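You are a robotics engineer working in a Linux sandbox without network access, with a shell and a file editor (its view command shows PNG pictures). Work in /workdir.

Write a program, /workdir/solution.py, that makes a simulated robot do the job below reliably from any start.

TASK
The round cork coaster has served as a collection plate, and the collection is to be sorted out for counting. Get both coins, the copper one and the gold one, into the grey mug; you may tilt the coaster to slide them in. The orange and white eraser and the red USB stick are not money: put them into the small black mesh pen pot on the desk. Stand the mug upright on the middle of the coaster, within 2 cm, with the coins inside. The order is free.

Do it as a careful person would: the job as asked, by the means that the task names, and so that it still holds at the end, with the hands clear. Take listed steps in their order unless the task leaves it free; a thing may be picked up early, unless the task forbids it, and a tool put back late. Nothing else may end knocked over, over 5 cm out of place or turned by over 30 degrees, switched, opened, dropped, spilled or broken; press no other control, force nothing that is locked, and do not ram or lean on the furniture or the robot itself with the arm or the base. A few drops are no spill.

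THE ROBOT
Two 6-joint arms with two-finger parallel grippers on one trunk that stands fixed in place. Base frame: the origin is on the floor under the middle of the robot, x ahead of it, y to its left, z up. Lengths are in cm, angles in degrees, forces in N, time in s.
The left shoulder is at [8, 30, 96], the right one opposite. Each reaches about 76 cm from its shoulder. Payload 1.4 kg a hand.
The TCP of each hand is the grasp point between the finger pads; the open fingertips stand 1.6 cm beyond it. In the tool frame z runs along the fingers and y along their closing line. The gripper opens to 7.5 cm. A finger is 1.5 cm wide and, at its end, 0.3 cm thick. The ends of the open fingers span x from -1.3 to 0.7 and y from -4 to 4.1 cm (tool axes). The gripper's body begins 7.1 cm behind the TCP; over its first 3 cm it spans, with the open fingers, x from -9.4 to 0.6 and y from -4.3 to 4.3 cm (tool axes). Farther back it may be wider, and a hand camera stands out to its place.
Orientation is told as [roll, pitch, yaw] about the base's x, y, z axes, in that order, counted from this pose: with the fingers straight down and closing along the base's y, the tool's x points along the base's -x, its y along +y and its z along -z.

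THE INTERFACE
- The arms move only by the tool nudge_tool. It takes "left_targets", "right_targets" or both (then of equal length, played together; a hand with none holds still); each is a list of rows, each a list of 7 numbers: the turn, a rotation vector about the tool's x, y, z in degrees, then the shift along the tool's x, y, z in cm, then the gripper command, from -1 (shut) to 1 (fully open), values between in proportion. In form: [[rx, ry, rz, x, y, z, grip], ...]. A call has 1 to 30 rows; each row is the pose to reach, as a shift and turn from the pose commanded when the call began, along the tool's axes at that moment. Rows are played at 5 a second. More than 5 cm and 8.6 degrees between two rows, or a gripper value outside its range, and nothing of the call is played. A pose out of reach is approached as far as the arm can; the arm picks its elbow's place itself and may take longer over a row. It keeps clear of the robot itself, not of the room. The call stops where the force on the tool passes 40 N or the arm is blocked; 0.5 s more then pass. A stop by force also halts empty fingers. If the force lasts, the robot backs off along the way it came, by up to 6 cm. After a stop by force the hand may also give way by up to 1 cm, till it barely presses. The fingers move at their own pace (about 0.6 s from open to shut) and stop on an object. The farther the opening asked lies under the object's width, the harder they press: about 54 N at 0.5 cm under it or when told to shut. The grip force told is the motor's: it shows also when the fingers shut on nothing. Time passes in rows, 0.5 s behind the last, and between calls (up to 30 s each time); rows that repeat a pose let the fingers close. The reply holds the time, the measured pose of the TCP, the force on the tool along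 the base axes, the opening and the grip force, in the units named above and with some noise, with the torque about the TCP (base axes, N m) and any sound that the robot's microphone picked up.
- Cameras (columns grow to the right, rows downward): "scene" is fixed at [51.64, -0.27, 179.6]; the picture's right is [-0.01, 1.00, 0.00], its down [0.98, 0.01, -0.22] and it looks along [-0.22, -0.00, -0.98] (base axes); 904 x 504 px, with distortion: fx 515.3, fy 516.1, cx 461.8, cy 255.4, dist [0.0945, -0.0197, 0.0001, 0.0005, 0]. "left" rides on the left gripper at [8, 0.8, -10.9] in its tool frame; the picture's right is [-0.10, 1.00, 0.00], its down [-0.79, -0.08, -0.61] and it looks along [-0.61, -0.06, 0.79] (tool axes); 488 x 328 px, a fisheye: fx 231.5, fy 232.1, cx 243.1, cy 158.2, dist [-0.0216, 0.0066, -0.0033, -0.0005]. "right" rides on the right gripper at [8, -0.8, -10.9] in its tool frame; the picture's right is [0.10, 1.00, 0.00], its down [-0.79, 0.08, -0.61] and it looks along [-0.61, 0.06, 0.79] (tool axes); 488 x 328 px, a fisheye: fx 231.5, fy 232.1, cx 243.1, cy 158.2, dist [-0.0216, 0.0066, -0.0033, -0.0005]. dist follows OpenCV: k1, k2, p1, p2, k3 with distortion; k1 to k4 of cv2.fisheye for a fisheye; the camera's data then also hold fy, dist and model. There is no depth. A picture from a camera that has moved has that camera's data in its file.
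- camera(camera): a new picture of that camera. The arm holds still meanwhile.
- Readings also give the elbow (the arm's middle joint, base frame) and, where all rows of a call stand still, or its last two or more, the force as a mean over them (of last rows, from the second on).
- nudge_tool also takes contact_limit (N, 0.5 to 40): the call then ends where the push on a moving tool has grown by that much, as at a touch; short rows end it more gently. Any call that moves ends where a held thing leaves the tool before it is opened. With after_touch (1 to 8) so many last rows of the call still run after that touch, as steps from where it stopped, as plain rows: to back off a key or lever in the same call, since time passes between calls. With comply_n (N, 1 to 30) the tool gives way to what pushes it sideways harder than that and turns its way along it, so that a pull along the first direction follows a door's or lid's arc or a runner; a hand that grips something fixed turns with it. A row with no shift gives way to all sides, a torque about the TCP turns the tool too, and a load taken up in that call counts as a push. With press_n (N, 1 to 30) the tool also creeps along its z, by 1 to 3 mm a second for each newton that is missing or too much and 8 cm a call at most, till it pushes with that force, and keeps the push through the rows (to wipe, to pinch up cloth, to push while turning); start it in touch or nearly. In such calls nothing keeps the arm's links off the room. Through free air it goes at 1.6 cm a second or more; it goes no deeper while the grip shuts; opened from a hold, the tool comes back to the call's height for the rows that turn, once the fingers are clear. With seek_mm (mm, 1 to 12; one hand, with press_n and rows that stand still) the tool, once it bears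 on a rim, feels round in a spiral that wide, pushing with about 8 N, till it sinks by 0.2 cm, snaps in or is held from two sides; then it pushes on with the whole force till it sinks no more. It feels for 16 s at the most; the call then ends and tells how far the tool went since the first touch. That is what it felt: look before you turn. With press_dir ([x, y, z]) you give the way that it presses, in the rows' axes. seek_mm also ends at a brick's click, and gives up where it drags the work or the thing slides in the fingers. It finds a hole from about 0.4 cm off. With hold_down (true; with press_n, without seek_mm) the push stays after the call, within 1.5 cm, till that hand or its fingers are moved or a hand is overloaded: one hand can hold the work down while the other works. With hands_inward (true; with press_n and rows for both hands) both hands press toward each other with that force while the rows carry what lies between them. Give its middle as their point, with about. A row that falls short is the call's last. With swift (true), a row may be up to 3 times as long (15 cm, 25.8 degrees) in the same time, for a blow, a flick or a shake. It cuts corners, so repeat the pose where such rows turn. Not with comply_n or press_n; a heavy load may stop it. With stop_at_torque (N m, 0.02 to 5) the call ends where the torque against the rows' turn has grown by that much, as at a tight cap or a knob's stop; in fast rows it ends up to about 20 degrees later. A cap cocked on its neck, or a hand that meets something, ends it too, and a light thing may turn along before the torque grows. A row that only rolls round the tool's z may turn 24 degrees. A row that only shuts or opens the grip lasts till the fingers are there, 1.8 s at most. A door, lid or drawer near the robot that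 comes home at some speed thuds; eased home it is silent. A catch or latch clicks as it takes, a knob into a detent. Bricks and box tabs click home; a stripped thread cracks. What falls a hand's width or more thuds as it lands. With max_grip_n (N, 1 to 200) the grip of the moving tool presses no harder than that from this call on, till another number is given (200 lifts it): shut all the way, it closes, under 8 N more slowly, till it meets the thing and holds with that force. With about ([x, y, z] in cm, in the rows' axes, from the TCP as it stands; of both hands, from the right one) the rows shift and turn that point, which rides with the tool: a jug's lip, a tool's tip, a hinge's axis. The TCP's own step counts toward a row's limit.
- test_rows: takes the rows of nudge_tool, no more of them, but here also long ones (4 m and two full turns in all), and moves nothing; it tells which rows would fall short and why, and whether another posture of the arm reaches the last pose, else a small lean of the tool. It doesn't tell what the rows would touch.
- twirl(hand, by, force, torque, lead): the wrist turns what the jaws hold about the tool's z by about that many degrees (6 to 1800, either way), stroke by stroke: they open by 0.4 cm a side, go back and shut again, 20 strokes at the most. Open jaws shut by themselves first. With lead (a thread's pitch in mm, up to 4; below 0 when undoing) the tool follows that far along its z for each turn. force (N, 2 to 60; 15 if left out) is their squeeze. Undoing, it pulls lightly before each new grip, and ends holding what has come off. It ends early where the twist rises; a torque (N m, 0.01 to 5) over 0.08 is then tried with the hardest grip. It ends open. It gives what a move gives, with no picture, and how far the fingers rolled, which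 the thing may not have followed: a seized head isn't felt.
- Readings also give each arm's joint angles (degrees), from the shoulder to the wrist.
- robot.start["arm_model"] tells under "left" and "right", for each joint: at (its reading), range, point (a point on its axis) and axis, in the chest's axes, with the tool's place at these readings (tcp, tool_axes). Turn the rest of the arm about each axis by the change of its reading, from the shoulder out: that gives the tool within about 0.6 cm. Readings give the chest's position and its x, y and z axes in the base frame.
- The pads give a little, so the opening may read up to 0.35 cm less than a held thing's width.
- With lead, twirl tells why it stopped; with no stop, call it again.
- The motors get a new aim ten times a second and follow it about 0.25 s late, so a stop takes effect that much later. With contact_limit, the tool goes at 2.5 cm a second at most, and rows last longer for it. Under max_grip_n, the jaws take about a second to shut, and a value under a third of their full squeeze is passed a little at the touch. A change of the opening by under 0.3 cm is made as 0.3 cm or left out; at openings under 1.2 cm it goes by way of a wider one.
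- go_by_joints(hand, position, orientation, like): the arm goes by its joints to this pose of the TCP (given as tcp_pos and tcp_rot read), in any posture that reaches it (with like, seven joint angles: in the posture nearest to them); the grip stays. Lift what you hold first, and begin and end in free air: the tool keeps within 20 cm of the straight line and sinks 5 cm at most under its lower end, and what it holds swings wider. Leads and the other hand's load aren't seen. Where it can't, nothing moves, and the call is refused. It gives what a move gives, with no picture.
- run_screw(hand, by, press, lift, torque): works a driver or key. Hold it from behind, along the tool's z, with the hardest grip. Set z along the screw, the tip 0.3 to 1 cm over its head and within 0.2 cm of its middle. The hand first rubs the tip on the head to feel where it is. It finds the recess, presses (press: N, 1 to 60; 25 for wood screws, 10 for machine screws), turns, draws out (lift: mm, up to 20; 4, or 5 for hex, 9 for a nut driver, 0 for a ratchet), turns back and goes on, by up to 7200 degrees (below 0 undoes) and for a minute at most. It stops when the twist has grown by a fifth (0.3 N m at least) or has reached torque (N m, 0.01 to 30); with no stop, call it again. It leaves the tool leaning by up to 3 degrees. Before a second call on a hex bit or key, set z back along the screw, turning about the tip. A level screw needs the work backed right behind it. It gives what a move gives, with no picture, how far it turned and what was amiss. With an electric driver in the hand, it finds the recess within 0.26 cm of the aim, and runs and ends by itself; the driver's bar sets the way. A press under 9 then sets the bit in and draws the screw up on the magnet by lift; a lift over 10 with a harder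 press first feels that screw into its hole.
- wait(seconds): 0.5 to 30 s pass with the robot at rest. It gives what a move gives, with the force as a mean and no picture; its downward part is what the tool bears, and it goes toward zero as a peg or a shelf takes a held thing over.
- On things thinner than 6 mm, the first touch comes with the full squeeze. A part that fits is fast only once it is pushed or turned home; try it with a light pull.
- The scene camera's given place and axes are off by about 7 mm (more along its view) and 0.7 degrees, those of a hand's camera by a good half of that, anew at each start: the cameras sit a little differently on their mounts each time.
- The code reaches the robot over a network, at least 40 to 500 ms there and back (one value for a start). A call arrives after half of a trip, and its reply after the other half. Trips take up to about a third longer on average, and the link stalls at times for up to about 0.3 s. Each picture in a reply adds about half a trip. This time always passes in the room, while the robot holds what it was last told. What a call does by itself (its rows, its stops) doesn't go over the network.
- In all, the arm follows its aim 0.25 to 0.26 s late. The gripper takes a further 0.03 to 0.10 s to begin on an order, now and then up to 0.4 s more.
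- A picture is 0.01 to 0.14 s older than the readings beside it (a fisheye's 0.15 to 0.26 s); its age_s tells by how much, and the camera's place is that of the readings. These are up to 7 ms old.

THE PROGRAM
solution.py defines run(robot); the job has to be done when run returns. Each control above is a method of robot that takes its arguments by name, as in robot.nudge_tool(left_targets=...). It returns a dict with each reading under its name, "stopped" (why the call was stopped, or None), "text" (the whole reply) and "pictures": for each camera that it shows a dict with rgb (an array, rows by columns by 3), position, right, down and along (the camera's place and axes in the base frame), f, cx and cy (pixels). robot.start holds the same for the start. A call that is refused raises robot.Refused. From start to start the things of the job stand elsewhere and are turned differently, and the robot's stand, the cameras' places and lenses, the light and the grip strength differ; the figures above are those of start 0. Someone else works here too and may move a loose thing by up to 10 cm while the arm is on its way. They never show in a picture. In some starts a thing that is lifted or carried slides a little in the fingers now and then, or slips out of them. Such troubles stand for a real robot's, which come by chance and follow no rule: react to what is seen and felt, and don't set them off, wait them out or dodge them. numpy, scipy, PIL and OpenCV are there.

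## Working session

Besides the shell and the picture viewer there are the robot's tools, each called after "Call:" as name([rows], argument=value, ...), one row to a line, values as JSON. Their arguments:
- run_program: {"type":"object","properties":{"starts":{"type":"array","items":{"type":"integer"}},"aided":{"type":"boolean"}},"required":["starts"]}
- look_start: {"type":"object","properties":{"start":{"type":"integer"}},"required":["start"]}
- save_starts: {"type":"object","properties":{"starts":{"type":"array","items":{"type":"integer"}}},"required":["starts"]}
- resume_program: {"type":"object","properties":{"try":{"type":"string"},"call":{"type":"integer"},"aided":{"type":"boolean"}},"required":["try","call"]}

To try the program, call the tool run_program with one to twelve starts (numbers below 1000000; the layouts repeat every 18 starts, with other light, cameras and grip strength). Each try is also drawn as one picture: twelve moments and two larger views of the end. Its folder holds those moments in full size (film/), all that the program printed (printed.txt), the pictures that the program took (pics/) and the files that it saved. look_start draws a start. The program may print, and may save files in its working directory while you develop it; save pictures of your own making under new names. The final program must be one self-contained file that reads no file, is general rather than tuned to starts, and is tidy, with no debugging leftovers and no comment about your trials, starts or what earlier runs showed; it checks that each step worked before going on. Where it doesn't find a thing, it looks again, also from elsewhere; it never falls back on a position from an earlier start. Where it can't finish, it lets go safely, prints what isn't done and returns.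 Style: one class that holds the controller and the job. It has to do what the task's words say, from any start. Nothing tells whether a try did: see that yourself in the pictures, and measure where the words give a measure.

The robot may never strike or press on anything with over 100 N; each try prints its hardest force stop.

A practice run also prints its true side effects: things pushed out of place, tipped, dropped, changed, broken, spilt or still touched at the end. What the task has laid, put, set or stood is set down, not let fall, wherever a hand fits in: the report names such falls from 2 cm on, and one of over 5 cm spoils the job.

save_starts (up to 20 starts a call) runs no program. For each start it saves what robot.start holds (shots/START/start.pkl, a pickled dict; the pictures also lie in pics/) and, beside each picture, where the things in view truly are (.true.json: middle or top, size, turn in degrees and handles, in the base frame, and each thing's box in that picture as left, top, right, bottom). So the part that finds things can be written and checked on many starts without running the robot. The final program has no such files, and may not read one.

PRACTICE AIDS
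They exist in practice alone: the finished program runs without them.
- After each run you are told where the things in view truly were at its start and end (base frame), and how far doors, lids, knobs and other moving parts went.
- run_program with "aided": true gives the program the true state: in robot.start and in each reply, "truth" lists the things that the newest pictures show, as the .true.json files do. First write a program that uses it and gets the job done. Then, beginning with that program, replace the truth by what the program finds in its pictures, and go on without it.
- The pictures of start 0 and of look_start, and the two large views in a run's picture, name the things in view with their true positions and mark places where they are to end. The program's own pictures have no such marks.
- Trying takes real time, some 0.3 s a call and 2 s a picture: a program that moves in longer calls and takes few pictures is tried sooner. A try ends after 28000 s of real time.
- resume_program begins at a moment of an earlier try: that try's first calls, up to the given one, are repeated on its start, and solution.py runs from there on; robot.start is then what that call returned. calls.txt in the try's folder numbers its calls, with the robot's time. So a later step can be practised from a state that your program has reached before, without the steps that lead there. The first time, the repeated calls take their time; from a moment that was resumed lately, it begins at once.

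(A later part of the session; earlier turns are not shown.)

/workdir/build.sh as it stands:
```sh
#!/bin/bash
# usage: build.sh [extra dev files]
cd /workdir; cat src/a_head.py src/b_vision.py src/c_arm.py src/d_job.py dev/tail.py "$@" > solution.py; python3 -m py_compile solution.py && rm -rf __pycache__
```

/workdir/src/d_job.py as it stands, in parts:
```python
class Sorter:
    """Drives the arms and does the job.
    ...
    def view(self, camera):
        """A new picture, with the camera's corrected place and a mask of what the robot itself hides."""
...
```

Call:
run_program(starts=[81,99,117,104,90,91])

```text
start 81: the program ran to its end; ended at 348 s after 264 calls; force stops 0; side effects: none; picture: runs/026_start81/film.png
truly, at the start (base frame, cm): coin middle [22.0, -7.5, 75.7], turned -1.0 degrees; mug middle [35.4, -28.2, 79.7], turned -90.0 degrees; coin middle [26.0, -7.5, 75.7], turned -1.0 degrees; eraser middle [38.1, -58.9, 75.6], turned -88.0 degrees; pen pot middle [30.9, -50.2, 79.9], turned -92.0 degrees; red usb stick middle [21.5, -48.5, 75.4], turned 98.0 degrees; coaster top [24.0, -7.0, 75.6], turned -1.0 degrees; desk lamp middle [39.6, 39.2, 95.5], turned 85.0 degrees; pen middle [43.3, -25.0, 75.5], turned -88.0 degrees; earbud case lid middle [45.5, -40.0, 77.1], turned to -0.0 degrees (shut 0.0, open 105.0); long watch strap middle [47.7, -25.0, 75.2], turned to 0.8 degrees (shut -20.0, open 75.0); earbud case middle [45.5, -40.0, 75.8], turned -98.0 degrees; desk lamp switch middle [33.5, 44.0, 77.2], slid to -0.0 (shut 0.0, open 0.2); smart watch middle [47.5, -18.5, 75.5], turned 2.0 degrees; control key middle [55.9, -29.8, 77.6], slid to -0.0 (shut 0.0, open 0.4); system key middle [55.8, -32.1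, 77.6], slid to -0.0 (shut 0.0, open 0.4)
truly, at the end (base frame, cm): coin middle [24.0, -7.3, 76.6], turned -42.0 degrees; mug middle [24.0, -7.4, 80.3], turned -93.0 degrees; coin middle [24.5, -6.2, 76.4], turned -3.0 degrees; eraser middle [30.5, -50.8, 76.0], turned 118.0 degrees; pen pot middle [30.6, -50.6, 79.9], turned -93.0 degrees; red usb stick middle [32.3, -49.7, 75.8], turned -58.0 degrees; coaster top [24.0, -6.9, 75.6], turned -1.0 degrees; desk lamp middle [39.6, 39.2, 95.5], turned 85.0 degrees; pen middle [43.3, -25.0, 75.5], turned -88.0 degrees; earbud case lid middle [45.5, -40.0, 77.1], turned to -0.0 degrees (shut 0.0, open 105.0); long watch strap middle [47.7, -25.0, 75.2], turned to 0.8 degrees (shut -20.0, open 75.0); earbud case middle [45.5, -40.0, 75.8], turned -98.0 degrees; desk lamp switch middle [33.5, 44.0, 77.2], slid to -0.0 (shut 0.0, open 0.2); smart watch middle [47.5, -18.5, 75.5], turned 2.0 degrees; control key middle [55.9, -29.8, 77.6], slid to -0.0 (shut 0.0, open 0.4); system key middle [55.8, -32.1, 77.6], slid to -0.0 (shut 0.0, open 0.4)
truly, parts that move: earbud case lid turns from 0 (shut) to 105 (open) degrees: -0 at the start, -0 to -0 on the way, -0 at the end; long watch strap turns from -20 (shut) to 75 (open) degrees: 0.8 at the start, 0.8 to 0.8 on the way, 0.8 at the end; desk lamp switch slides from 0 (shut) to 2 (open) mm: -0 at the start, -0 to -0 on the way, -0 at the end; control key slides from 0 (shut) to 4 (open) mm: -0 at the start, -0 to -0 on the way, -0 at the end; system key slides from 0 (shut) to 4 (open) mm: -0 at the start, -0 to -0 on the way, -0 at the end; buckle watch strap turns from -20 (shut) to 75 (open) degrees: 0.9 at the start, 0.9 to 0.9 on the way, 0.9 at the end; second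 control key slides from 0 (shut) to 4 (open) mm: -0 at the start, -0 to -0 on the way, -0 at the end; menu key slides from 0 (shut) to 4 (open) mm: -0 at the start, -0 to -0 on the way, -0 at the end
The job is done.
calls 264, clock 348, cpu 18

start 99: the program ran to its end; ended at 318 s after 259 calls; force stops 0; side effects: none; picture: runs/026_start99/film.png
truly, at the start (base frame, cm): coin middle [22.0, -7.5, 75.7], turned -1.0 degrees; mug middle [35.4, -28.2, 79.7], turned -90.0 degrees; coin middle [26.0, -7.5, 75.7], turned -1.0 degrees; eraser middle [38.1, -58.9, 75.6], turned -88.0 degrees; pen pot middle [30.9, -50.2, 79.9], turned -92.0 degrees; red usb stick middle [21.5, -48.5, 75.4], turned 98.0 degrees; coaster top [24.0, -7.0, 75.6], turned -1.0 degrees; desk lamp middle [39.6, 39.2, 95.5], turned 85.0 degrees; pen middle [43.3, -25.0, 75.5], turned -88.0 degrees; earbud case lid middle [45.5, -40.0, 77.1], turned to -0.0 degrees (shut 0.0, open 105.0); long watch strap middle [47.7, -25.0, 75.2], turned to 0.8 degrees (shut -20.0, open 75.0); earbud case middle [45.5, -40.0, 75.8], turned -98.0 degrees; desk lamp switch middle [33.5, 44.0, 77.2], slid to -0.0 (shut 0.0, open 0.2); smart watch middle [47.5, -18.5, 75.5], turned 2.0 degrees; control key middle [55.9, -29.8, 77.6], slid to -0.0 (shut 0.0, open 0.4); system key middle [55.8, -32.1, 77.6], slid to -0.0 (shut 0.0, open 0.4)
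truly, at the end (base frame, cm): coin middle [24.6, -6.8, 76.6], turned -2.0 degrees; mug middle [24.6, -8.5, 80.3], turned -89.0 degrees; eraser middle [31.7, -49.8, 76.0], turned 129.0 degrees; pen pot middle [31.4, -50.1, 79.9], turned -91.0 degrees; red usb stick middle [32.0, -50.7, 77.0], turned -106.0 degrees; coaster top [24.2, -6.7, 75.6], turned 0.0 degrees; desk lamp middle [39.6, 39.2, 95.5], turned 85.0 degrees; pen middle [43.3, -25.0, 75.5], turned -88.0 degrees; earbud case lid middle [45.5, -40.0, 77.1], turned to -0.0 degrees (shut 0.0, open 105.0); long watch strap middle [47.7, -25.0, 75.2], turned to 0.8 degrees (shut -20.0, open 75.0); earbud case middle [45.5, -40.0, 75.8], turned -98.0 degrees; smart watch middle [47.5, -18.5, 75.5], turned 2.0 degrees; system key middle [55.8, -32.1, 77.6], slid to -0.0 (shut 0.0, open 0.4); control key middle [55.9, -29.8, 77.6], slid to -0.0 (shut 0.0, open 0.4); alt key middle [55.7, -34.5, 77.6], slid to -0.0 (shut 0.0, open 0.4); shift key middle [57.7, -30.8, 77.6], slid to -0.0 (shut 0.0, open 0.4)
truly, parts that move: earbud case lid turns from 0 (shut) to 105 (open) degrees: -0 at the start, -0 to -0 on the way, -0 at the end; long watch strap turns from -20 (shut) to 75 (open) degrees: 0.8 at the start, 0.8 to 0.8 on the way, 0.8 at the end; desk lamp switch slides from 0 (shut) to 2 (open) mm: -0 at the start, -0 to -0 on the way, -0 at the end; control key slides from 0 (shut) to 4 (open) mm: -0 at the start, -0 to -0 on the way, -0 at the end; system key slides from 0 (shut) to 4 (open) mm: -0 at the start, -0 to -0 on the way, -0 at the end; buckle watch strap turns from -20 (shut) to 75 (open) degrees: 0.9 at the start, 0.9 to 0.9 on the way, 0.9 at the end; alt key slides from 0 (shut) to 4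 (open) mm: -0 at the start, -0 to -0 on the way, -0 at the end; shift key slides from 0 (shut) to 4 (open) mm: -0 at the start, -0 to -0 on the way, -0 at the end
The job is done.
calls 259, clock 317, cpu 18

start 117: the program ran to its end; ended at 385 s after 273 calls; force stops 0; side effects: none; picture: runs/026_start117/film.png
truly, at the start (base frame, cm): coin middle [22.0, -7.5, 75.7], turned -1.0 degrees; mug middle [35.4, -28.2, 79.7], turned -90.0 degrees; coin middle [26.0, -7.5, 75.7], turned -1.0 degrees; eraser middle [38.1, -58.9, 75.6], turned -88.0 degrees; pen pot middle [30.9, -50.2, 79.9], turned -92.0 degrees; red usb stick middle [21.5, -48.5, 75.4], turned 98.0 degrees; coaster top [24.0, -7.0, 75.6], turned -1.0 degrees; desk lamp middle [39.6, 39.2, 95.5], turned 85.0 degrees; pen middle [43.3, -25.0, 75.5], turned -88.0 degrees; earbud case lid middle [45.5, -40.0, 77.1], turned to -0.0 degrees (shut 0.0, open 105.0); long watch strap middle [47.7, -25.0, 75.2], turned to 0.8 degrees (shut -20.0, open 75.0); earbud case middle [45.5, -40.0, 75.8], turned -98.0 degrees; desk lamp switch middle [33.5, 44.0, 77.2], slid to -0.0 (shut 0.0, open 0.2); smart watch middle [47.5, -18.5, 75.5], turned 2.0 degrees; control key middle [55.9, -29.8, 77.6], slid to -0.0 (shut 0.0, open 0.4); system key middle [55.8, -32.1, 77.6], slid to -0.0 (shut 0.0, open 0.4)
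truly, at the end (base frame, cm): coin middle [23.9, -7.0, 76.6], turned 0.0 degrees; mug middle [23.9, -8.3, 80.3], turned -86.0 degrees; coin middle [24.2, -5.9, 76.4], turned 3.0 degrees; eraser middle [30.5, -49.5, 76.0], turned 39.0 degrees; pen pot middle [30.8, -49.8, 79.9], turned -92.0 degrees; red usb stick middle [32.3, -51.1, 76.3], turned 136.0 degrees; coaster top [24.1, -6.9, 75.6], turned -1.0 degrees; desk lamp middle [39.6, 39.2, 95.5], turned 85.0 degrees; pen middle [43.3, -25.0, 75.5], turned -88.0 degrees; earbud case lid middle [45.5, -40.0, 77.1], turned to -0.0 degrees (shut 0.0, open 105.0); long watch strap middle [47.7, -25.0, 75.2], turned to 0.8 degrees (shut -20.0, open 75.0); earbud case middle [45.5, -40.0, 75.8], turned -98.0 degrees; desk lamp switch middle [33.5, 44.0, 77.2], slid to -0.0 (shut 0.0, open 0.2); smart watch middle [47.5, -18.5, 75.5], turned 2.0 degrees; system key middle [55.8, -32.1, 77.6], slid to -0.0 (shut 0.0, open 0.4); control key middle [55.9, -29.8, 77.6], slid to -0.0 (shut 0.0, open 0.4)
truly, parts that move: earbud case lid turns from 0 (shut) to 105 (open) degrees: -0 at the start, -0 to -0 on the way, -0 at the end; long watch strap turns from -20 (shut) to 75 (open) degrees: 0.8 at the start, 0.8 to 0.8 on the way, 0.8 at the end; desk lamp switch slides from 0 (shut) to 2 (open) mm: -0 at the start, -0 to -0 on the way, -0 at the end; control key slides from 0 (shut) to 4 (open) mm: -0 at the start, -0 to -0 on the way, -0 at the end; system key slides from 0 (shut) to 4 (open) mm: -0 at the start, -0 to -0 on the way, -0 at the end; buckle watch strap turns from -20 (shut) to 75 (open) degrees: 0.9 at the start, 0.9 to 0.9 on the way, 0.9 at the end; second control key slides from 0 (shut) to 4 (open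) mm: -0 at the start, -0 to -0 on the way, -0 at the end; menu key slides from 0 (shut) to 4 (open) mm: -0 at the start, -0 to -0 on the way, -0 at the end
Setback: the mug has slid down in the fingers.
The job is done.
calls 273, clock 384, cpu 19

start 104: the program ran to its end; ended at 294 s after 240 calls; force stops 0; side effects: none; picture: runs/026_start104/film.png
truly, at the start (base frame, cm): coin middle [23.5, 12.1, 75.7], turned -155.0 degrees; mug middle [40.4, -3.5, 79.7], turned -45.0 degrees; coin middle [19.8, 10.4, 75.7], turned -155.0 degrees; eraser middle [54.8, 1.9, 75.6], turned -55.0 degrees; pen pot middle [63.2, -25.6, 79.9], turned 110.0 degrees; red usb stick middle [49.4, -19.1, 75.4], turned 143.0 degrees; coaster top [21.8, 10.8, 75.6], turned -155.0 degrees; buckle watch strap middle [42.8, 24.1, 75.2], turned to 0.9 degrees (shut -20.0, open 75.0); blue phone middle [33.0, 33.7, 75.4], turned 56.0 degrees; smart watch middle [46.7, 20.5, 75.5], turned 47.0 degrees; phone charging disc middle [59.5, 39.0, 88.1], turned to -0.0 degrees (shut 0.0, open 73.0); long watch strap middle [51.4, 16.1, 75.2], turned to 0.8 degrees (shut -20.0, open 75.0); pen middle [48.3, 12.9, 75.5], turned -43.0 degrees; control key middle [60.5, 18.5, 77.6], slid to -0.0 (shut 0.0, open 0.4); charging stand middle [62.4, 38.2, 81.7], turned -34.0 degrees; shift key middle [62.6, 19.1, 77.6], slid to -0.0 (shut 0.0, open 0.4)
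truly, at the end (base frame, cm): coin middle [23.2, 12.0, 76.4], turned -161.0 degrees; mug middle [24.1, 10.8, 80.3], turned -44.0 degrees; coin middle [23.0, 10.7, 76.6], turned -144.0 degrees; eraser middle [62.8, -26.0, 76.0], turned 141.0 degrees; pen pot middle [63.3, -25.4, 79.9], turned 109.0 degrees; red usb stick middle [63.4, -24.0, 76.6], turned -129.0 degrees; buckle watch strap middle [42.8, 24.1, 75.2], turned to 0.9 degrees (shut -20.0, open 75.0); blue phone middle [33.0, 33.7, 75.4], turned 56.0 degrees; smart watch middle [46.7, 20.5, 75.5], turned 47.0 degrees; phone charging disc middle [59.5, 39.0, 88.1], turned to -0.0 degrees (shut 0.0, open 73.0); long watch strap middle [51.4, 16.1, 75.2], turned to 0.8 degrees (shut -20.0, open 75.0); pen middle [48.3, 12.9, 75.5], turned -43.0 degrees; control key middle [60.5, 18.5, 77.6], slid to -0.0 (shut 0.0, open 0.4); charging stand middle [62.4, 38.2, 81.7], turned -34.0 degrees; shift key middle [62.6, 19.1, 77.6], slid to -0.0 (shut 0.0, open 0.4); caps lock key middle [63.7, 20.7, 77.7], slid to -0.0 (shut 0.0, open 0.4)
truly, parts that move: buckle watch strap turns from -20 (shut) to 75 (open) degrees: 0.9 at the start, 0.9 to 0.9 on the way, 0.9 at the end; phone charging disc turns from 0 (shut) to 73 (open) degrees: -0 at the start, -0 to -0 on the way, -0 at the end; long watch strap turns from -20 (shut) to 75 (open) degrees: 0.8 at the start, 0.8 to 0.8 on the way, 0.8 at the end; control key slides from 0 (shut) to 4 (open) mm: -0 at the start, -0 to -0 on the way, -0 at the end; shift key slides from 0 (shut) to 4 (open) mm: -0 at the start, -0 to -0 on the way, -0 at the end; earbud case lid turns from 0 (shut) to 105 (open) degrees: -0 at the start, -0 to -0 on the way, -0 at the end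; caps lock key slides from 0 (shut) to 4 (open) mm: -0 at the start, -0 to -0 on the way, -0 at the end; system key slides from 0 (shut) to 4 (open) mm: -0 at the start, -0 to -0 on the way, -0 at the end
The job is done.
calls 240, clock 294, cpu 17

start 90: the program ran to its end; ended at 249 s after 213 calls; force stops 0; side effects: none; picture: runs/026_start90/film.png
truly, at the start (base frame, cm): coin middle [26.4, 18.8, 75.7], turned 102.0 degrees; mug middle [39.4, -7.4, 79.7], turned -45.0 degrees; coin middle [25.5, 22.7, 75.7], turned 102.0 degrees; eraser middle [58.2, -8.7, 75.6], turned -150.0 degrees; pen pot middle [58.1, -23.3, 79.9], turned -119.0 degrees; red usb stick middle [45.9, -15.6, 75.4], turned 143.0 degrees; coaster top [25.5, 20.6, 75.6], turned 102.0 degrees; buckle watch strap middle [39.2, 27.7, 75.2], turned to 0.9 degrees (shut -20.0, open 75.0); smart watch middle [43.1, 24.0, 75.5], turned 47.0 degrees; blue phone middle [29.5, 37.3, 75.4], turned 56.0 degrees; long watch strap middle [47.9, 19.6, 75.2], turned to 0.8 degrees (shut -20.0, open 75.0); pen middle [44.8, 16.5, 75.5], turned -43.0 degrees; phone charging disc middle [56.0, 42.6, 88.1], turned to -0.0 degrees (shut 0.0, open 73.0); coaster middle [25.5, 20.6, 75.3], turned 102.0 degrees; control key middle [57.0, 22.0, 77.6], slid to -0.0 (shut 0.0, open 0.4); shift key middle [59.1, 22.6, 77.6], slid to -0.0 (shut 0.0, open 0.4)
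truly, at the end (base frame, cm): mug middle [26.7, 19.7, 80.3], turned -53.0 degrees; coin middle [25.5, 21.3, 76.6], turned 98.0 degrees; eraser middle [57.9, -23.4, 76.0], turned -41.0 degrees; pen pot middle [58.0, -23.2, 79.9], turned -119.0 degrees; red usb stick middle [59.0, -22.1, 76.7], turned 49.0 degrees; buckle watch strap middle [39.2, 27.7, 75.2], turned to 0.9 degrees (shut -20.0, open 75.0); smart watch middle [43.1, 24.0, 75.5], turned 47.0 degrees; blue phone middle [29.5, 37.3, 75.4], turned 56.0 degrees; long watch strap middle [47.9, 19.6, 75.2], turned to 0.8 degrees (shut -20.0, open 75.0); pen middle [44.8, 16.5, 75.5], turned -43.0 degrees; phone charging disc middle [56.0, 42.6, 88.1], turned to -0.0 degrees (shut 0.0, open 73.0); coaster middle [25.5, 20.8, 75.3], turned 101.0 degrees; control key middle [57.0, 22.0, 77.6], slid to -0.0 (shut 0.0, open 0.4); shift key middle [59.1, 22.6, 77.6], slid to -0.0 (shut 0.0, open 0.4); caps lock key middle [60.1, 24.2, 77.7], slid to -0.0 (shut 0.0, open 0.4); system key middle [58.6, 20.2, 77.6], slid to -0.0 (shut 0.0, open 0.4)
truly, parts that move: buckle watch strap turns from -20 (shut) to 75 (open) degrees: 0.9 at the start, 0.9 to 0.9 on the way, 0.9 at the end; long watch strap turns from -20 (shut) to 75 (open) degrees: 0.8 at the start, 0.8 to 0.8 on the way, 0.8 at the end; phone charging disc turns from 0 (shut) to 73 (open) degrees: -0 at the start, -0 to -0 on the way, -0 at the end; control key slides from 0 (shut) to 4 (open) mm: -0 at the start, -0 to -0 on the way, -0 at the end; shift key slides from 0 (shut) to 4 (open) mm: -0 at the start, -0 to -0 on the way, -0 at the end; system key slides from 0 (shut) to 4 (open) mm: -0 at the start, -0 to -0 on the way, -0 at the end;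 earbud case lid turns from 0 (shut) to 105 (open) degrees: -0 at the start, -0 to -0 on the way, -0 at the end; alt key slides from 0 (shut) to 4 (open) mm: -0 at the start, -0 to -0 on the way, -0 at the end
The job is done.
calls 213, clock 249, cpu 13

start 91: the program ran to its end; ended at 390 s after 241 calls; force stops 0; side effects: none; picture: runs/026_start91/film.png
truly, at the start (base frame, cm): coin middle [25.3, 18.2, 75.7], turned 50.0 degrees; mug middle [43.9, 0.5, 79.7], turned -45.0 degrees; coin middle [27.8, 21.3, 75.7], turned 50.0 degrees; eraser middle [58.2, 2.1, 75.6], turned -128.0 degrees; pen pot middle [60.2, -22.7, 79.9], turned -22.0 degrees; red usb stick middle [49.4, -12.0, 75.4], turned 143.0 degrees; coaster top [26.2, 20.1, 75.6], turned 50.0 degrees; buckle watch strap middle [42.8, 31.2, 75.2], turned to 0.9 degrees (shut -20.0, open 75.0); smart watch middle [46.7, 27.6, 75.5], turned 47.0 degrees; pen middle [48.3, 20.0, 75.5], turned -43.0 degrees; blue phone middle [33.0, 40.8, 75.4], turned 56.0 degrees; long watch strap middle [51.4, 23.2, 75.2], turned to 0.8 degrees (shut -20.0, open 75.0); coaster middle [26.2, 20.1, 75.3], turned 50.0 degrees; control key middle [60.5, 25.5, 77.6], slid to -0.0 (shut 0.0, open 0.4); phone charging disc middle [59.5, 46.1, 88.1], turned to -0.0 degrees (shut 0.0, open 73.0); shift key middle [62.6, 26.1, 77.6], slid to -0.0 (shut 0.0, open 0.4)
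truly, at the end (base frame, cm): coin middle [25.5, 20.3, 76.6], turned 42.0 degrees; mug middle [27.3, 19.4, 80.3], turned -51.0 degrees; eraser middle [60.3, -22.6, 76.5], turned 34.0 degrees; pen pot middle [60.3, -22.5, 79.9], turned -22.0 degrees; red usb stick middle [59.1, -20.7, 76.3], turned -42.0 degrees; buckle watch strap middle [42.8, 31.2, 75.2], turned to 0.9 degrees (shut -20.0, open 75.0); smart watch middle [46.7, 27.6, 75.5], turned 47.0 degrees; blue phone middle [33.0, 40.8, 75.4], turned 56.0 degrees; pen middle [48.3, 20.0, 75.5], turned -43.0 degrees; long watch strap middle [51.4, 23.2, 75.2], turned to 0.8 degrees (shut -20.0, open 75.0); coaster middle [26.1, 19.8, 75.3], turned 50.0 degrees; control key middle [60.5, 25.5, 77.6], slid to -0.0 (shut 0.0, open 0.4); phone charging disc middle [59.5, 46.1, 88.1], turned to -0.0 degrees (shut 0.0, open 73.0); shift key middle [62.6, 26.1, 77.6], slid to -0.0 (shut 0.0, open 0.4); system key middle [62.2, 23.8, 77.6], slid to -0.0 (shut 0.0, open 0.4); caps lock key middle [63.7, 27.8, 77.7], slid to -0.0 (shut 0.0, open 0.4)
truly, parts that move: buckle watch strap turns from -20 (shut) to 75 (open) degrees: 0.9 at the start, 0.9 to 0.9 on the way, 0.9 at the end; long watch strap turns from -20 (shut) to 75 (open) degrees: 0.8 at the start, 0.8 to 0.8 on the way, 0.8 at the end; control key slides from 0 (shut) to 4 (open) mm: -0 at the start, -0 to -0 on the way, -0 at the end; phone charging disc turns from 0 (shut) to 73 (open) degrees: -0 at the start, -0 to -0 on the way, -0 at the end; shift key slides from 0 (shut) to 4 (open) mm: -0 at the start, -0 to -0 on the way, -0 at the end; earbud case lid turns from 0 (shut) to 105 (open) degrees: -0 at the start, -0 to -0 on the way, -0 at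 the end; system key slides from 0 (shut) to 4 (open) mm: -0 at the start, -0 to -0 on the way, -0 at the end; alt key slides from 0 (shut) to 4 (open) mm: -0 at the start, -0 to -0 on the way, -0 at the end
Setback: the mug slid in the fingers.
The job is done.
calls 241, clock 388, cpu 15
```

```bash
cd /workdir; cat dev/mugs.py; ./lg 026_start104 | grep -i 'coaster\|mug' | cut -c1-150 | sed -n 1,80p
```

```text
import glob,re,numpy as np,sys
np.set_printoptions(precision=1,suppress=True,floatmode='fixed',sign=' ')
V=lambda s:np.array([float(x) for x in s.split(',')])
u=lambda d:np.array([np.cos(np.radians(d)),np.sin(np.radians(d))])
rows=[]
for f in sorted(glob.glob('/workdir/runs/*/log.txt')):
    if f<'/workdir/runs/'+(sys.argv[1] if len(sys.argv)>1 else '016'): continue
    L=open(f).read().split('\n'); st=None; sh={}; co=None; pos={}
    for l in L:
        m=re.search(r'spot <(left|right)> (\w+).*=> True \[(.*?)\] *([\d.]*) *sh\[(.*?)\]',l)
        if m: sh[m[1]]=V(m[5]); 
        if m and m[2]=='mug': mug=V(m[3]); yaw=float(m[4])
        if m and m[2]=='coaster': co=V(m[3])
        m=re.search(r'spot <scene> coaster.*=> True \[(.*?)\]',l)
        if m and not (st and st.get('rel') is not None): co=V(m[1])
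        m=re.search(r'\. ([lr]) \d+r.*-> \[(.*?)\] \[(.*?)\]',l)
        if m: p,r=V(m[2]),V(m[3])
        m=re.search(r'grasp (\w+) mug',l)
        if m: st=dict(h=m[1],sh0=sh[m[1]].copy(),p0=p,r0=r,mug=mug,yaw=yaw)
        if st and '!!!' in l: st=None
        if st and 'set_down' in l: st['pre']=p; st['rpre']=r; st['sh1']=sh[st['h']].copy(); st['co']=co
        if st and 'release' in l and 'pre' in st: st['rel']=p; st['rrel']=r; st['k']=0
        elif st and 'rel' in st and 'after' not in st and ' -> ' in l: st['after']=p
        m=re.search(r'spot <scene> mug.*=> True \[(.*?)\] ([\d.]+)',l)
        if m and st and 'rel' in st:
            new=V(m[1])[:2]; y=float(m[2]); sw=st['rrel'][2]-st['r0'][2]
            goal=st['co'][:2]-0.63*u(st['yaw']+sw)
            R=np.array([u(sw),u(sw+90)]).T; off=R@((st['p0']+st['sh0']-st['mug'])[:2])
            T=np.array([u(st['rrel'][2]),u(st['rrel'][2]+90)]); side=np.sign(-(T@off)[1]); T[1]*=side
            err=new-goal; dsh=(st['sh1']-st['sh0'])[:2]; aim=(st['pre']+st['sh1'])[:2]-off-goal; dr=(st['rel']-st['pre'])[:2]; af=(st['after']-st['rel'])[:2]
            print(f.split('/')[-2].ljust(12),st['h'][0],'err',T@err,'dshift',T@dsh,'aim',T@aim,'drift',T@dr,'after',T@af,'resid',T@(err-aim-dr),'drot',st['rrel']-st['r0'])
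            rows.append(np.r_[T@err,T@dsh,T@aim,T@dr,T@af]); st=None
A=np.array(rows); np.set_printoptions(precision=2)
print(A.mean(0),A.std(0))
for k in(0,1):
    X=np.c_[A[:,2+k::2],np.ones(len(A))]; c=np.linalg.lstsq(X,A[:,k],rcond=None)[0]; print(c,(A[:,k]-X@c).std())
1 <scene> mug 12 True: [39.0,-3.4,84.5] 310.00 [(mug,0.89)]
1 <scene> coaster 12 True: [22.0,9.6,75.6]  [(coaster,0.96)]
7 <right> mug: [42.3,3.4,84.4] 310.00 sh[0.0,0.0,-0.6] [(mug,0.8),(share,0.67,[-1.5,0.8,-0.6])]
11 <right> mug: [42.3,3.4,84.4] 310.00 sh[-0.1,-0.4,-0.8] [(mug,0.9),(share,0.82,[0.4,-0.1,-0.2])]
15 <scene> mug 12 True: [42.5,2.4,84.5] 310.00 [(mug,0.91)]
22 <left> coaster: [22.0,9.6,75.6]  sh[0.3,-0.8,-0.2] [(coaster,0.93),(share,0.86,[0.7,0.2,-0.2])]
25 <left> coaster: [22.0,9.6,75.6]  sh[0.3,-0.8,-0.3] [(coaster,0.92),(share,0.86,[0.1,-0.0,-0.0])]
36 <left> coaster 6: [22.0,9.6,75.6]  sh[0.2,-0.5,-0.2] [(coaster,0.93),(share,0.74,[-0.0,0.2,0.1])]
45 drop_into left mug 0.70
50 <left> mug: [42.5,2.4,84.5] 310.00 sh[-0.4,-0.5,-0.4] [(mug,1.04),(share,0.78,[0.1,0.7,-0.3])]
65 <right> coaster: [21.8,9.8,75.6]  sh[0.1,-1.2,-0.7] [(coaster,0.48),(share,0.58,[0.2,-0.1,0.1])]
66 pull_coaster [2.0,0.0,0.0]
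83 <scene> coaster 12 True: [23.4,10.0,75.6]  [(coaster,0.96)]
86 <right> coaster: [23.4,10.0,75.6]  sh[0.1,-1.3,-0.8] [(coaster,0.62),(share,0.63,[0.0,0.0,-0.1])]
90 <right> coaster: [23.4,10.0,75.6]  sh[-0.0,-1.2,-0.8] [(coaster,0.85),(share,0.78,[0.2,0.0,0.0])]
100 <right> coaster 6: [23.4,10.0,75.6]  sh[0.0,-1.3,-0.6] [(coaster,0.95),(share,0.78,[0.1,0.3,0.2])]
109 drop_into right mug 0.70
114 <right> mug: [42.5,2.4,84.5] 310.00 sh[-0.1,-1.2,-0.7] [(mug,1.0),(share,0.77,[-0.3,0.4,-0.3])]
126 place_mug
130 <left> mug: [42.5,2.4,84.5] 310.00 sh[0.0,-0.9,-0.4] [(mug,1.01),(share,0.9,[-0.2,0.7,0.1])]
135 grasp left mug (0.10,1.50) 200 <(72,3)>
147 held_rim <left> => [42.6,2.2,84.5]  [(mug,1.08),(share,0.54,[0.8,0.7,0.1])]
150 held_rim <left> => [42.6,2.1,84.5]  [(mug,1.09),(share,0.52,[0.5,0.7,0.1])]
153 held_rim <left> => [42.6,2.3,84.5]  [(mug,1.06),(share,0.5,[0.2,0.4,0.0])]
157 held_rim <left> => [42.6,2.2,84.5]  [(mug,1.06),(share,0.53,[0.5,0.5,0.1])]
157 <left> coaster: [23.4,10.0,75.6]  sh[0.2,-1.0,-0.4] [(coaster,0.6),(share,0.36,[0.0,0.1,0.0])]
162 place_mug
165 <scene> mug 12 True: [23.0,10.9,85.1] 310.00 [(mug,0.89)]
239 place_mug
```

View /workdir/runs/026_start104/film.png

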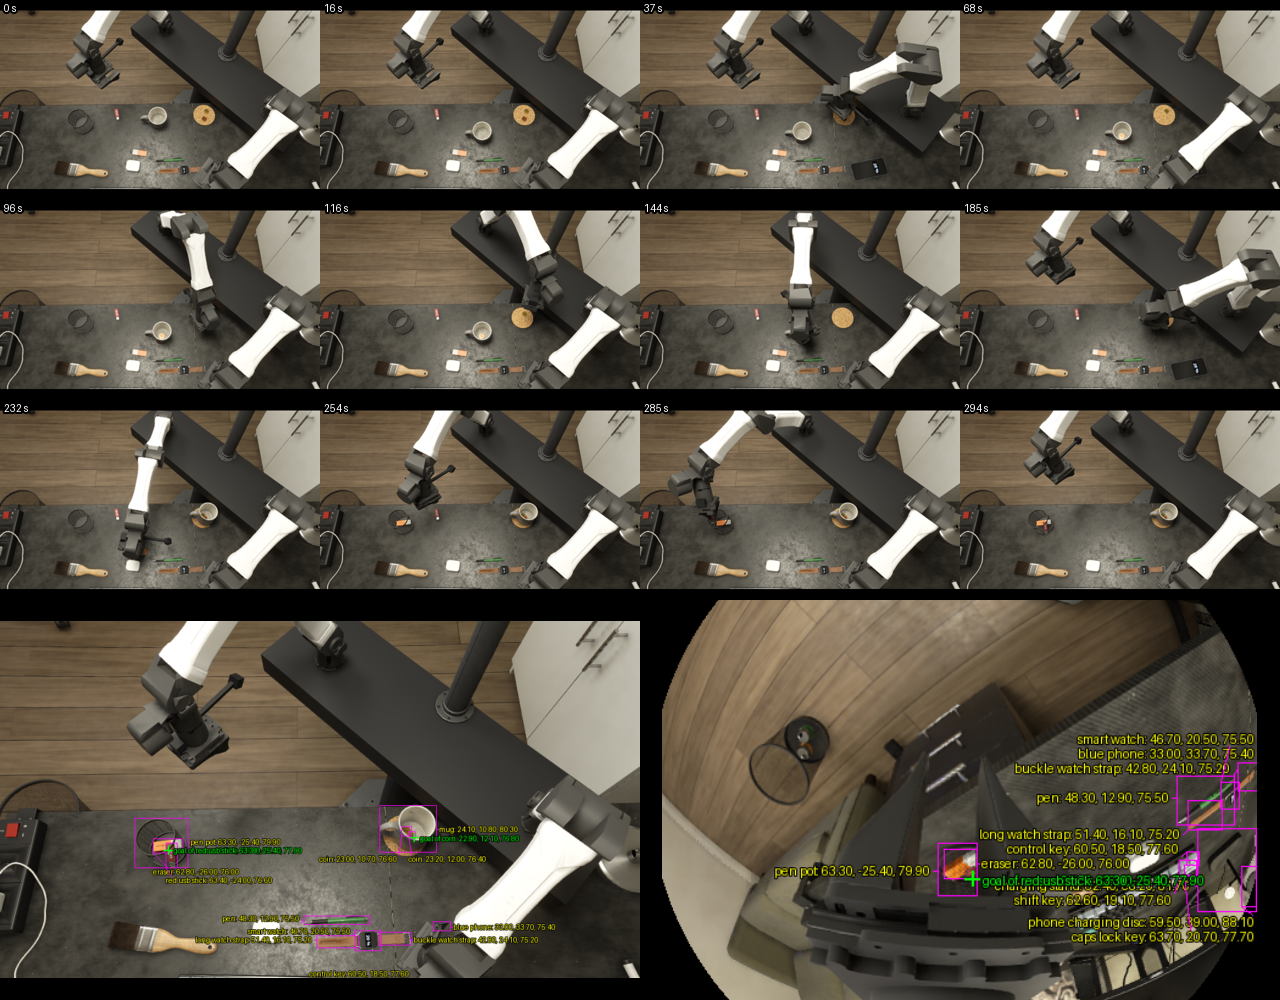

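```bash
cd /workdir; cat > dev/blind.py <<'EOF'

# the scene camera can't see some things
_spot = Sorter.spot
_BLIND = []
def _blind_spot(self, view, name, *a, **k):
    if not _BLIND:
        f = round(self.robot.start['pictures']['scene']['position'][0] * 100 + self.robot.start['left_tcp_pos'][0] * 100)
        _BLIND.append([('coaster',), ('mug',), ('pen pot',), ('eraser', 'USB stick')][f % 4]); print('BLIND', _BLIND)
    if view['camera'] == 'scene' and name in _BLIND[0]: return False
    return _spot(self, view, name, *a, **k)
Sorter.spot = _blind_spot
EOF
./build.sh dev/blind.py
python3 - <<'EOF'
import pickle
for n in range(18,40):
    s=pickle.load(open(f'/workdir/shots/{n}/start.pkl','rb'))
    f=round(s['pictures']['scene']['position'][0]*100+s['left_tcp_pos'][0]*100)
    print(n,n%18,['coaster','mug','pot','bars'][f%4],s['pictures']['scene']['position'])
EOF
```

```text
18 0 mug [ 20.39  -2.28 179.65]
19 1 pot [ 24.1   18.68 178.55]
20 2 pot [ 20.03  17.59 207.36]
21 3 pot [ 16.26  -3.05 179.51]
22 4 mug [ 35.78   8.79 174.77]
23 5 mug [ 33.07   1.08 179.27]
24 6 mug [ 65.07  11.16 175.6 ]
25 7 bars [ 31.73   7.11 181.07]
26 8 coaster [ 55.7   17.21 175.1 ]
27 9 coaster [ 42.12 -26.28 191.11]
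28 10 pot [ 27.61  -4.69 176.86]
29 11 bars [ 62.79  14.14 171.56]
30 12 mug [ 32.68  25.87 168.62]
31 13 bars [ 46.11  26.45 173.2 ]
32 14 mug [ 30.18 -18.56 183.45]
33 15 mug [ 13.48  13.05 173.42]
34 16 coaster [ 14.56 -20.13 173.12]
35 17 pot [ 33.25  22.67 175.95]
36 0 bars [ 44.61 -17.43 178.5 ]
37 1 mug [ 13.73  -7.22 177.55]
38 2 mug [ 17.89   6.53 172.13]
39 3 mug [ 35.45 -21.02 180.86]
```

Call:
run_program(starts=[26,34,22,19,25])

```text
start 26: the program ran to its end; ended at 430 s after 296 calls; force stops 0; side effects: none; picture: runs/027_start26/film.png
truly, at the start (base frame, cm): coin middle [33.9, 0.1, 75.7], turned 8.0 degrees; mug middle [46.5, -8.5, 79.7], turned -45.0 degrees; coin middle [37.8, 0.6, 75.7], turned 8.0 degrees; eraser middle [60.7, -7.1, 75.6], turned 46.0 degrees; pen pot middle [61.9, -30.1, 79.9], turned -97.0 degrees; red usb stick middle [49.4, -19.1, 75.4], turned 143.0 degrees; coaster top [35.8, 0.8, 75.6], turned 8.0 degrees; buckle watch strap middle [42.8, 24.1, 75.2], turned to 0.9 degrees (shut -20.0, open 75.0); blue phone middle [33.0, 33.7, 75.4], turned 56.0 degrees; smart watch middle [46.7, 20.5, 75.5], turned 47.0 degrees; phone charging disc middle [59.5, 39.0, 88.1], turned to -0.0 degrees (shut 0.0, open 73.0); long watch strap middle [51.4, 16.1, 75.2], turned to 0.8 degrees (shut -20.0, open 75.0); pen middle [48.3, 12.9, 75.5], turned -43.0 degrees; control key middle [60.5, 18.5, 77.6], slid to -0.0 (shut 0.0, open 0.4); charging stand middle [62.4, 38.2, 81.7], turned -34.0 degrees; shift key middle [62.6, 19.1, 77.6], slid to -0.0 (shut 0.0, open 0.4)
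truly, at the end (base frame, cm): coin middle [34.1, 1.8, 76.4], turned -10.0 degrees; mug middle [35.5, 0.5, 80.3], turned -52.0 degrees; coin middle [34.3, 1.4, 76.6], turned -6.0 degrees; eraser middle [62.1, -29.4, 78.5], turned 5.0 degrees; pen pot middle [61.9, -30.0, 79.9], turned -98.0 degrees; red usb stick middle [61.8, -29.6, 82.0], turned 1.0 degrees; coaster top [35.4, 1.5, 75.6], turned 8.0 degrees; buckle watch strap middle [42.8, 24.1, 75.2], turned to 0.9 degrees (shut -20.0, open 75.0); blue phone middle [33.0, 33.7, 75.4], turned 56.0 degrees; smart watch middle [46.7, 20.5, 75.5], turned 47.0 degrees; phone charging disc middle [59.5, 39.0, 88.1], turned to -0.0 degrees (shut 0.0, open 73.0); long watch strap middle [51.4, 16.1, 75.2], turned to 0.8 degrees (shut -20.0, open 75.0); pen middle [48.3, 12.9, 75.5], turned -43.0 degrees; control key middle [60.5, 18.5, 77.6], slid to -0.0 (shut 0.0, open 0.4); charging stand middle [62.4, 38.2, 81.7], turned -34.0 degrees; shift key middle [62.6, 19.1, 77.6], slid to -0.0 (shut 0.0, open 0.4)
truly, parts that move: buckle watch strap turns from -20 (shut) to 75 (open) degrees: 0.9 at the start, 0.9 to 0.9 on the way, 0.9 at the end; phone charging disc turns from 0 (shut) to 73 (open) degrees: -0 at the start, -0 to -0 on the way, -0 at the end; long watch strap turns from -20 (shut) to 75 (open) degrees: 0.8 at the start, 0.8 to 0.8 on the way, 0.8 at the end; control key slides from 0 (shut) to 4 (open) mm: -0 at the start, -0 to -0 on the way, -0 at the end; shift key slides from 0 (shut) to 4 (open) mm: -0 at the start, -0 to -0 on the way, -0 at the end; earbud case lid turns from 0 (shut) to 105 (open) degrees: -0 at the start, -0 to -0 on the way, -0 at the end; system key slides from 0 (shut) to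 4 (open) mm: -0 at the start, -0 to -0 on the way, -0 at the end; caps lock key slides from 0 (shut) to 4 (open) mm: -0 at the start, -0 to -0 on the way, -0 at the end
BLIND [('coaster',)]
Setback: the right hand doesn't see the pen pot.
The job is done.
calls 296, clock 430, cpu 16

start 34: the program ran to its end; ended at 285 s after 247 calls; force stops 0; side effects: none; picture: runs/027_start34/film.png
truly, at the start (base frame, cm): coin middle [26.9, 8.5, 75.7], turned 106.0 degrees; mug middle [39.1, -3.6, 79.7], turned -45.0 degrees; coin middle [25.7, 12.3, 75.7], turned 106.0 degrees; eraser middle [54.3, -7.2, 75.6], turned -52.0 degrees; pen pot middle [57.3, -18.8, 79.9], turned -88.0 degrees; red usb stick middle [42.4, -19.1, 75.4], turned 143.0 degrees; coaster top [25.8, 10.3, 75.6], turned 106.0 degrees; buckle watch strap middle [35.7, 24.1, 75.2], turned to 0.9 degrees (shut -20.0, open 75.0); smart watch middle [39.6, 20.5, 75.5], turned 47.0 degrees; blue phone middle [26.0, 33.7, 75.4], turned 56.0 degrees; long watch strap middle [44.3, 16.1, 75.2], turned to 0.8 degrees (shut -20.0, open 75.0); control key middle [53.5, 18.5, 77.6], slid to -0.0 (shut 0.0, open 0.4); charging stand middle [55.3, 38.2, 81.7], turned -34.0 degrees; pen middle [41.2, 12.9, 75.5], turned -43.0 degrees; shift key middle [55.5, 19.1, 77.6], slid to -0.0 (shut 0.0, open 0.4); caps lock key middle [56.6, 20.7, 77.7], slid to -0.0 (shut 0.0, open 0.4)
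truly, at the end (base frame, cm): coin middle [25.0, 10.3, 76.6], turned 72.0 degrees; mug middle [27.2, 8.7, 80.3], turned -43.0 degrees; coin middle [25.6, 9.8, 76.4], turned 65.0 degrees; eraser middle [57.0, -19.6, 76.0], turned 152.0 degrees; pen pot middle [57.3, -18.9, 79.9], turned -88.0 degrees; red usb stick middle [59.3, -18.4, 76.6], turned 62.0 degrees; coaster top [26.4, 9.8, 75.6], turned 106.0 degrees; phone charging disc middle [52.4, 39.0, 88.1], turned to -0.0 degrees (shut 0.0, open 73.0); buckle watch strap middle [35.7, 24.1, 75.2], turned to 0.9 degrees (shut -20.0, open 75.0); smart watch middle [39.6, 20.5, 75.5], turned 47.0 degrees; blue phone middle [26.0, 33.7, 75.4], turned 56.0 degrees; long watch strap middle [44.3, 16.1, 75.2], turned to 0.8 degrees (shut -20.0, open 75.0); control key middle [53.5, 18.5, 77.6], slid to -0.0 (shut 0.0, open 0.4); pen middle [41.2, 12.9, 75.5], turned -43.0 degrees; charging stand middle [55.3, 38.2, 81.7], turned -34.0 degrees; shift key middle [55.5, 19.1, 77.6], slid to -0.0 (shut 0.0, open 0.4)
truly, parts that move: buckle watch strap turns from -20 (shut) to 75 (open) degrees: 0.9 at the start, 0.9 to 0.9 on the way, 0.9 at the end; long watch strap turns from -20 (shut) to 75 (open) degrees: 0.8 at the start, 0.8 to 0.8 on the way, 0.8 at the end; control key slides from 0 (shut) to 4 (open) mm: -0 at the start, -0 to -0 on the way, -0 at the end; shift key slides from 0 (shut) to 4 (open) mm: -0 at the start, -0 to -0 on the way, -0 at the end; caps lock key slides from 0 (shut) to 4 (open) mm: -0 at the start, -0 to -0 on the way, -0 at the end; phone charging disc turns from 0 (shut) to 73 (open) degrees: -0 at the start, -0 to -0 on the way, -0 at the end; earbud case lid turns from 0 (shut)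 to 105 (open) degrees: -0 at the start, -0 to -0 on the way, -0 at the end; system key slides from 0 (shut) to 4 (open) mm: -0 at the start, -0 to -0 on the way, -0 at the end
BLIND [('coaster',)]
The job is done.
calls 247, clock 285, cpu 14

start 22: the program ran to its end; ended at 590 s after 521 calls; force stops 0; side effects: none; picture: runs/027_start22/film.png
truly, at the start (base frame, cm): coin middle [29.8, 14.5, 75.7], turned 7.0 degrees; mug middle [44.8, 3.6, 79.7], turned -45.0 degrees; coin middle [33.7, 15.0, 75.7], turned 7.0 degrees; eraser middle [60.2, -0.8, 75.6], turned -25.0 degrees; pen pot middle [56.5, -11.7, 79.9], turned -111.0 degrees; red usb stick middle [45.9, -8.5, 75.4], turned 143.0 degrees; coaster top [31.7, 15.3, 75.6], turned 7.0 degrees; smart watch middle [43.1, 31.1, 75.5], turned 47.0 degrees; buckle watch strap middle [39.2, 34.8, 75.2], turned to 0.9 degrees (shut -20.0, open 75.0); pen middle [44.8, 23.5, 75.5], turned -43.0 degrees; long watch strap middle [47.9, 26.7, 75.2], turned to 0.8 degrees (shut -20.0, open 75.0); control key middle [57.0, 29.1, 77.6], slid to -0.0 (shut 0.0, open 0.4); coaster middle [31.7, 15.3, 75.3], turned 7.0 degrees; blue phone middle [29.5, 44.3, 75.4], turned 56.0 degrees; system key middle [58.6, 27.3, 77.6], slid to -0.0 (shut 0.0, open 0.4); shift key middle [59.1, 29.7, 77.6], slid to -0.0 (shut 0.0, open 0.4)
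truly, at the end (base frame, cm): coin middle [31.7, 14.4, 76.6], turned -9.0 degrees; mug middle [32.1, 14.6, 80.3], turned -64.0 degrees; coin middle [31.5, 14.4, 76.4], turned -10.0 degrees; eraser middle [56.6, -12.2, 76.0], turned 45.0 degrees; pen pot middle [56.2, -11.8, 79.9], turned -111.0 degrees; red usb stick middle [54.8, -12.6, 77.0], turned 140.0 degrees; coaster top [30.2, 16.1, 75.6], turned 4.0 degrees; smart watch middle [43.1, 31.1, 75.5], turned 47.0 degrees; buckle watch strap middle [39.2, 34.8, 75.2], turned to 0.9 degrees (shut -20.0, open 75.0); pen middle [44.8, 23.5, 75.5], turned -43.0 degrees; long watch strap middle [47.9, 26.7, 75.2], turned to 0.8 degrees (shut -20.0, open 75.0); control key middle [57.0, 29.1, 77.6], slid to -0.0 (shut 0.0, open 0.4); coaster middle [30.2, 16.1, 75.3], turned 4.0 degrees; system key middle [58.6, 27.3, 77.6], slid to -0.0 (shut 0.0, open 0.4); blue phone middle [29.5, 44.3, 75.4], turned 56.0 degrees; shift key middle [59.1, 29.7, 77.6], slid to -0.0 (shut 0.0, open 0.4)
truly, parts that move: buckle watch strap turns from -20 (shut) to 75 (open) degrees: 0.9 at the start, 0.9 to 0.9 on the way, 0.9 at the end; long watch strap turns from -20 (shut) to 75 (open) degrees: 0.8 at the start, 0.8 to 0.8 on the way, 0.8 at the end; control key slides from 0 (shut) to 4 (open) mm: -0 at the start, -0 to -0 on the way, -0 at the end; system key slides from 0 (shut) to 4 (open) mm: -0 at the start, -0 to -0 on the way, -0 at the end; shift key slides from 0 (shut) to 4 (open) mm: -0 at the start, -0 to -0 on the way, -0 at the end; earbud case lid turns from 0 (shut) to 105 (open) degrees: -0 at the start, -0 to -0 on the way, -0 at the end; alt key slides from 0 (shut) to 4 (open) mm: -0 at the start, -0 to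 -0 on the way, -0 at the end; space bar slides from 0 (shut) to 4 (open) mm: -0 at the start, -0 to -0 on the way, -0 at the end
BLIND [('mug',)]
Setback: the mug has slid down in the fingers.
Setback: the mug slid in the fingers.
Setback: the mug slid in the fingers.
The job is done.
calls 521, clock 590, cpu 30

start 19: the program ran to its end; ended at 394 s after 247 calls; force stops 0; side effects: none; picture: runs/027_start19/film.png
truly, at the start (base frame, cm): coin middle [25.3, 18.2, 75.7], turned 50.0 degrees; mug middle [43.9, 0.5, 79.7], turned -45.0 degrees; coin middle [27.8, 21.3, 75.7], turned 50.0 degrees; eraser middle [58.2, 2.1, 75.6], turned -128.0 degrees; pen pot middle [60.2, -22.7, 79.9], turned -22.0 degrees; red usb stick middle [49.4, -12.0, 75.4], turned 143.0 degrees; coaster top [26.2, 20.1, 75.6], turned 50.0 degrees; buckle watch strap middle [42.8, 31.2, 75.2], turned to 0.9 degrees (shut -20.0, open 75.0); smart watch middle [46.7, 27.6, 75.5], turned 47.0 degrees; pen middle [48.3, 20.0, 75.5], turned -43.0 degrees; blue phone middle [33.0, 40.8, 75.4], turned 56.0 degrees; long watch strap middle [51.4, 23.2, 75.2], turned to 0.8 degrees (shut -20.0, open 75.0); coaster middle [26.2, 20.1, 75.3], turned 50.0 degrees; control key middle [60.5, 25.5, 77.6], slid to -0.0 (shut 0.0, open 0.4); shift key middle [62.6, 26.1, 77.6], slid to -0.0 (shut 0.0, open 0.4); system key middle [62.2, 23.8, 77.6], slid to -0.0 (shut 0.0, open 0.4)
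truly, at the end (base frame, cm): coin middle [25.4, 20.2, 76.6], turned 47.0 degrees; mug middle [26.3, 18.9, 80.3], turned -51.0 degrees; coin middle [25.0, 20.5, 76.4], turned 38.0 degrees; eraser middle [60.3, -22.5, 76.0], turned 62.0 degrees; pen pot middle [60.2, -22.7, 79.9], turned -22.0 degrees; red usb stick middle [60.4, -23.8, 77.5], turned -168.0 degrees; coaster top [25.9, 19.7, 75.6], turned 50.0 degrees; buckle watch strap middle [42.8, 31.2, 75.2], turned to 0.9 degrees (shut -20.0, open 75.0); smart watch middle [46.7, 27.6, 75.5], turned 47.0 degrees; pen middle [48.3, 20.0, 75.5], turned -43.0 degrees; blue phone middle [33.0, 40.8, 75.4], turned 56.0 degrees; long watch strap middle [51.4, 23.2, 75.2], turned to 0.8 degrees (shut -20.0, open 75.0); coaster middle [25.9, 19.7, 75.3], turned 50.0 degrees; control key middle [60.5, 25.5, 77.6], slid to -0.0 (shut 0.0, open 0.4); phone charging disc middle [59.5, 46.1, 88.1], turned to -0.0 degrees (shut 0.0, open 73.0); shift key middle [62.6, 26.1, 77.6], slid to -0.0 (shut 0.0, open 0.4)
truly, parts that move: buckle watch strap turns from -20 (shut) to 75 (open) degrees: 0.9 at the start, 0.9 to 0.9 on the way, 0.9 at the end; long watch strap turns from -20 (shut) to 75 (open) degrees: 0.8 at the start, 0.8 to 0.8 on the way, 0.8 at the end; control key slides from 0 (shut) to 4 (open) mm: -0 at the start, -0 to -0 on the way, -0 at the end; shift key slides from 0 (shut) to 4 (open) mm: -0 at the start, -0 to -0 on the way, -0 at the end; system key slides from 0 (shut) to 4 (open) mm: -0 at the start, -0 to -0 on the way, -0 at the end; earbud case lid turns from 0 (shut) to 105 (open) degrees: -0 at the start, -0 to -0 on the way, -0 at the end; alt key slides from 0 (shut) to 4 (open) mm: -0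 at the start, -0 to -0 on the way, -0 at the end; space bar slides from 0 (shut) to 4 (open) mm: -0 at the start, -0 to -0 on the way, -0 at the end
BLIND [('pen pot',)]
The job is done.
calls 247, clock 393, cpu 14

start 25: the program ran to its end; ended at 307 s after 233 calls; force stops 0; side effects: none; picture: runs/027_start25/film.png
truly, at the start (base frame, cm): coin middle [25.1, -3.5, 75.7], turned 21.0 degrees; mug middle [38.7, 3.0, 79.7], turned -45.0 degrees; coin middle [28.8, -2.1, 75.7], turned 21.0 degrees; eraser middle [58.2, -12.2, 75.6], turned -2.0 degrees; pen pot middle [59.3, -28.9, 79.9], turned -12.0 degrees; red usb stick middle [45.9, -22.6, 75.4], turned 143.0 degrees; coaster top [26.8, -2.3, 75.6], turned 21.0 degrees; buckle watch strap middle [39.2, 20.6, 75.2], turned to 0.9 degrees (shut -20.0, open 75.0); blue phone middle [29.5, 30.2, 75.4], turned 56.0 degrees; phone charging disc middle [56.0, 35.5, 88.1], turned to -0.0 degrees (shut 0.0, open 73.0); smart watch middle [43.1, 17.0, 75.5], turned 47.0 degrees; long watch strap middle [47.9, 12.5, 75.2], turned to 0.8 degrees (shut -20.0, open 75.0); charging stand middle [58.9, 34.6, 81.7], turned -34.0 degrees; pen middle [44.8, 9.4, 75.5], turned -43.0 degrees; control key middle [57.0, 14.9, 77.6], slid to -0.0 (shut 0.0, open 0.4); caps lock key middle [60.1, 17.2, 77.7], slid to -0.0 (shut 0.0, open 0.4)
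truly, at the end (base frame, cm): coin middle [27.7, -1.8, 76.5], turned -1.0 degrees; mug middle [28.2, -3.3, 80.3], turned -70.0 degrees; coin middle [29.0, -0.6, 76.4], turned -96.0 degrees; eraser middle [59.7, -29.6, 76.0], turned -161.0 degrees; pen pot middle [59.4, -28.8, 79.9], turned -12.0 degrees; red usb stick middle [58.9, -27.0, 75.8], turned 8.0 degrees; coaster top [27.5, -2.3, 75.6], turned 20.0 degrees; buckle watch strap middle [39.2, 20.6, 75.2], turned to 0.9 degrees (shut -20.0, open 75.0); blue phone middle [29.5, 30.2, 75.4], turned 56.0 degrees; phone charging disc middle [56.0, 35.5, 88.1], turned to -0.0 degrees (shut 0.0, open 73.0); smart watch middle [43.1, 17.0, 75.5], turned 47.0 degrees; long watch strap middle [47.9, 12.5, 75.2], turned to 0.8 degrees (shut -20.0, open 75.0); charging stand middle [58.9, 34.6, 81.7], turned -34.0 degrees; pen middle [44.8, 9.4, 75.5], turned -43.0 degrees; control key middle [57.0, 14.9, 77.6], slid to -0.0 (shut 0.0, open 0.4); caps lock key middle [60.1, 17.2, 77.7], slid to -0.0 (shut 0.0, open 0.4)
truly, parts that move: buckle watch strap turns from -20 (shut) to 75 (open) degrees: 0.9 at the start, 0.9 to 0.9 on the way, 0.9 at the end; phone charging disc turns from 0 (shut) to 73 (open) degrees: -0 at the start, -0 to -0 on the way, -0 at the end; long watch strap turns from -20 (shut) to 75 (open) degrees: 0.8 at the start, 0.8 to 0.8 on the way, 0.8 at the end; control key slides from 0 (shut) to 4 (open) mm: -0 at the start, -0 to -0 on the way, -0 at the end; caps lock key slides from 0 (shut) to 4 (open) mm: -0 at the start, -0 to -0 on the way, -0 at the end; earbud case lid turns from 0 (shut) to 105 (open) degrees: -0 at the start, -0 to -0 on the way, -0 at the end; system key slides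 from 0 (shut) to 4 (open) mm: -0 at the start, -0 to -0 on the way, -0 at the end; shift key slides from 0 (shut) to 4 (open) mm: -0 at the start, -0 to -0 on the way, -0 at the end
BLIND [('eraser', 'USB stick')]
The job is done.
calls 233, clock 306, cpu 13
```

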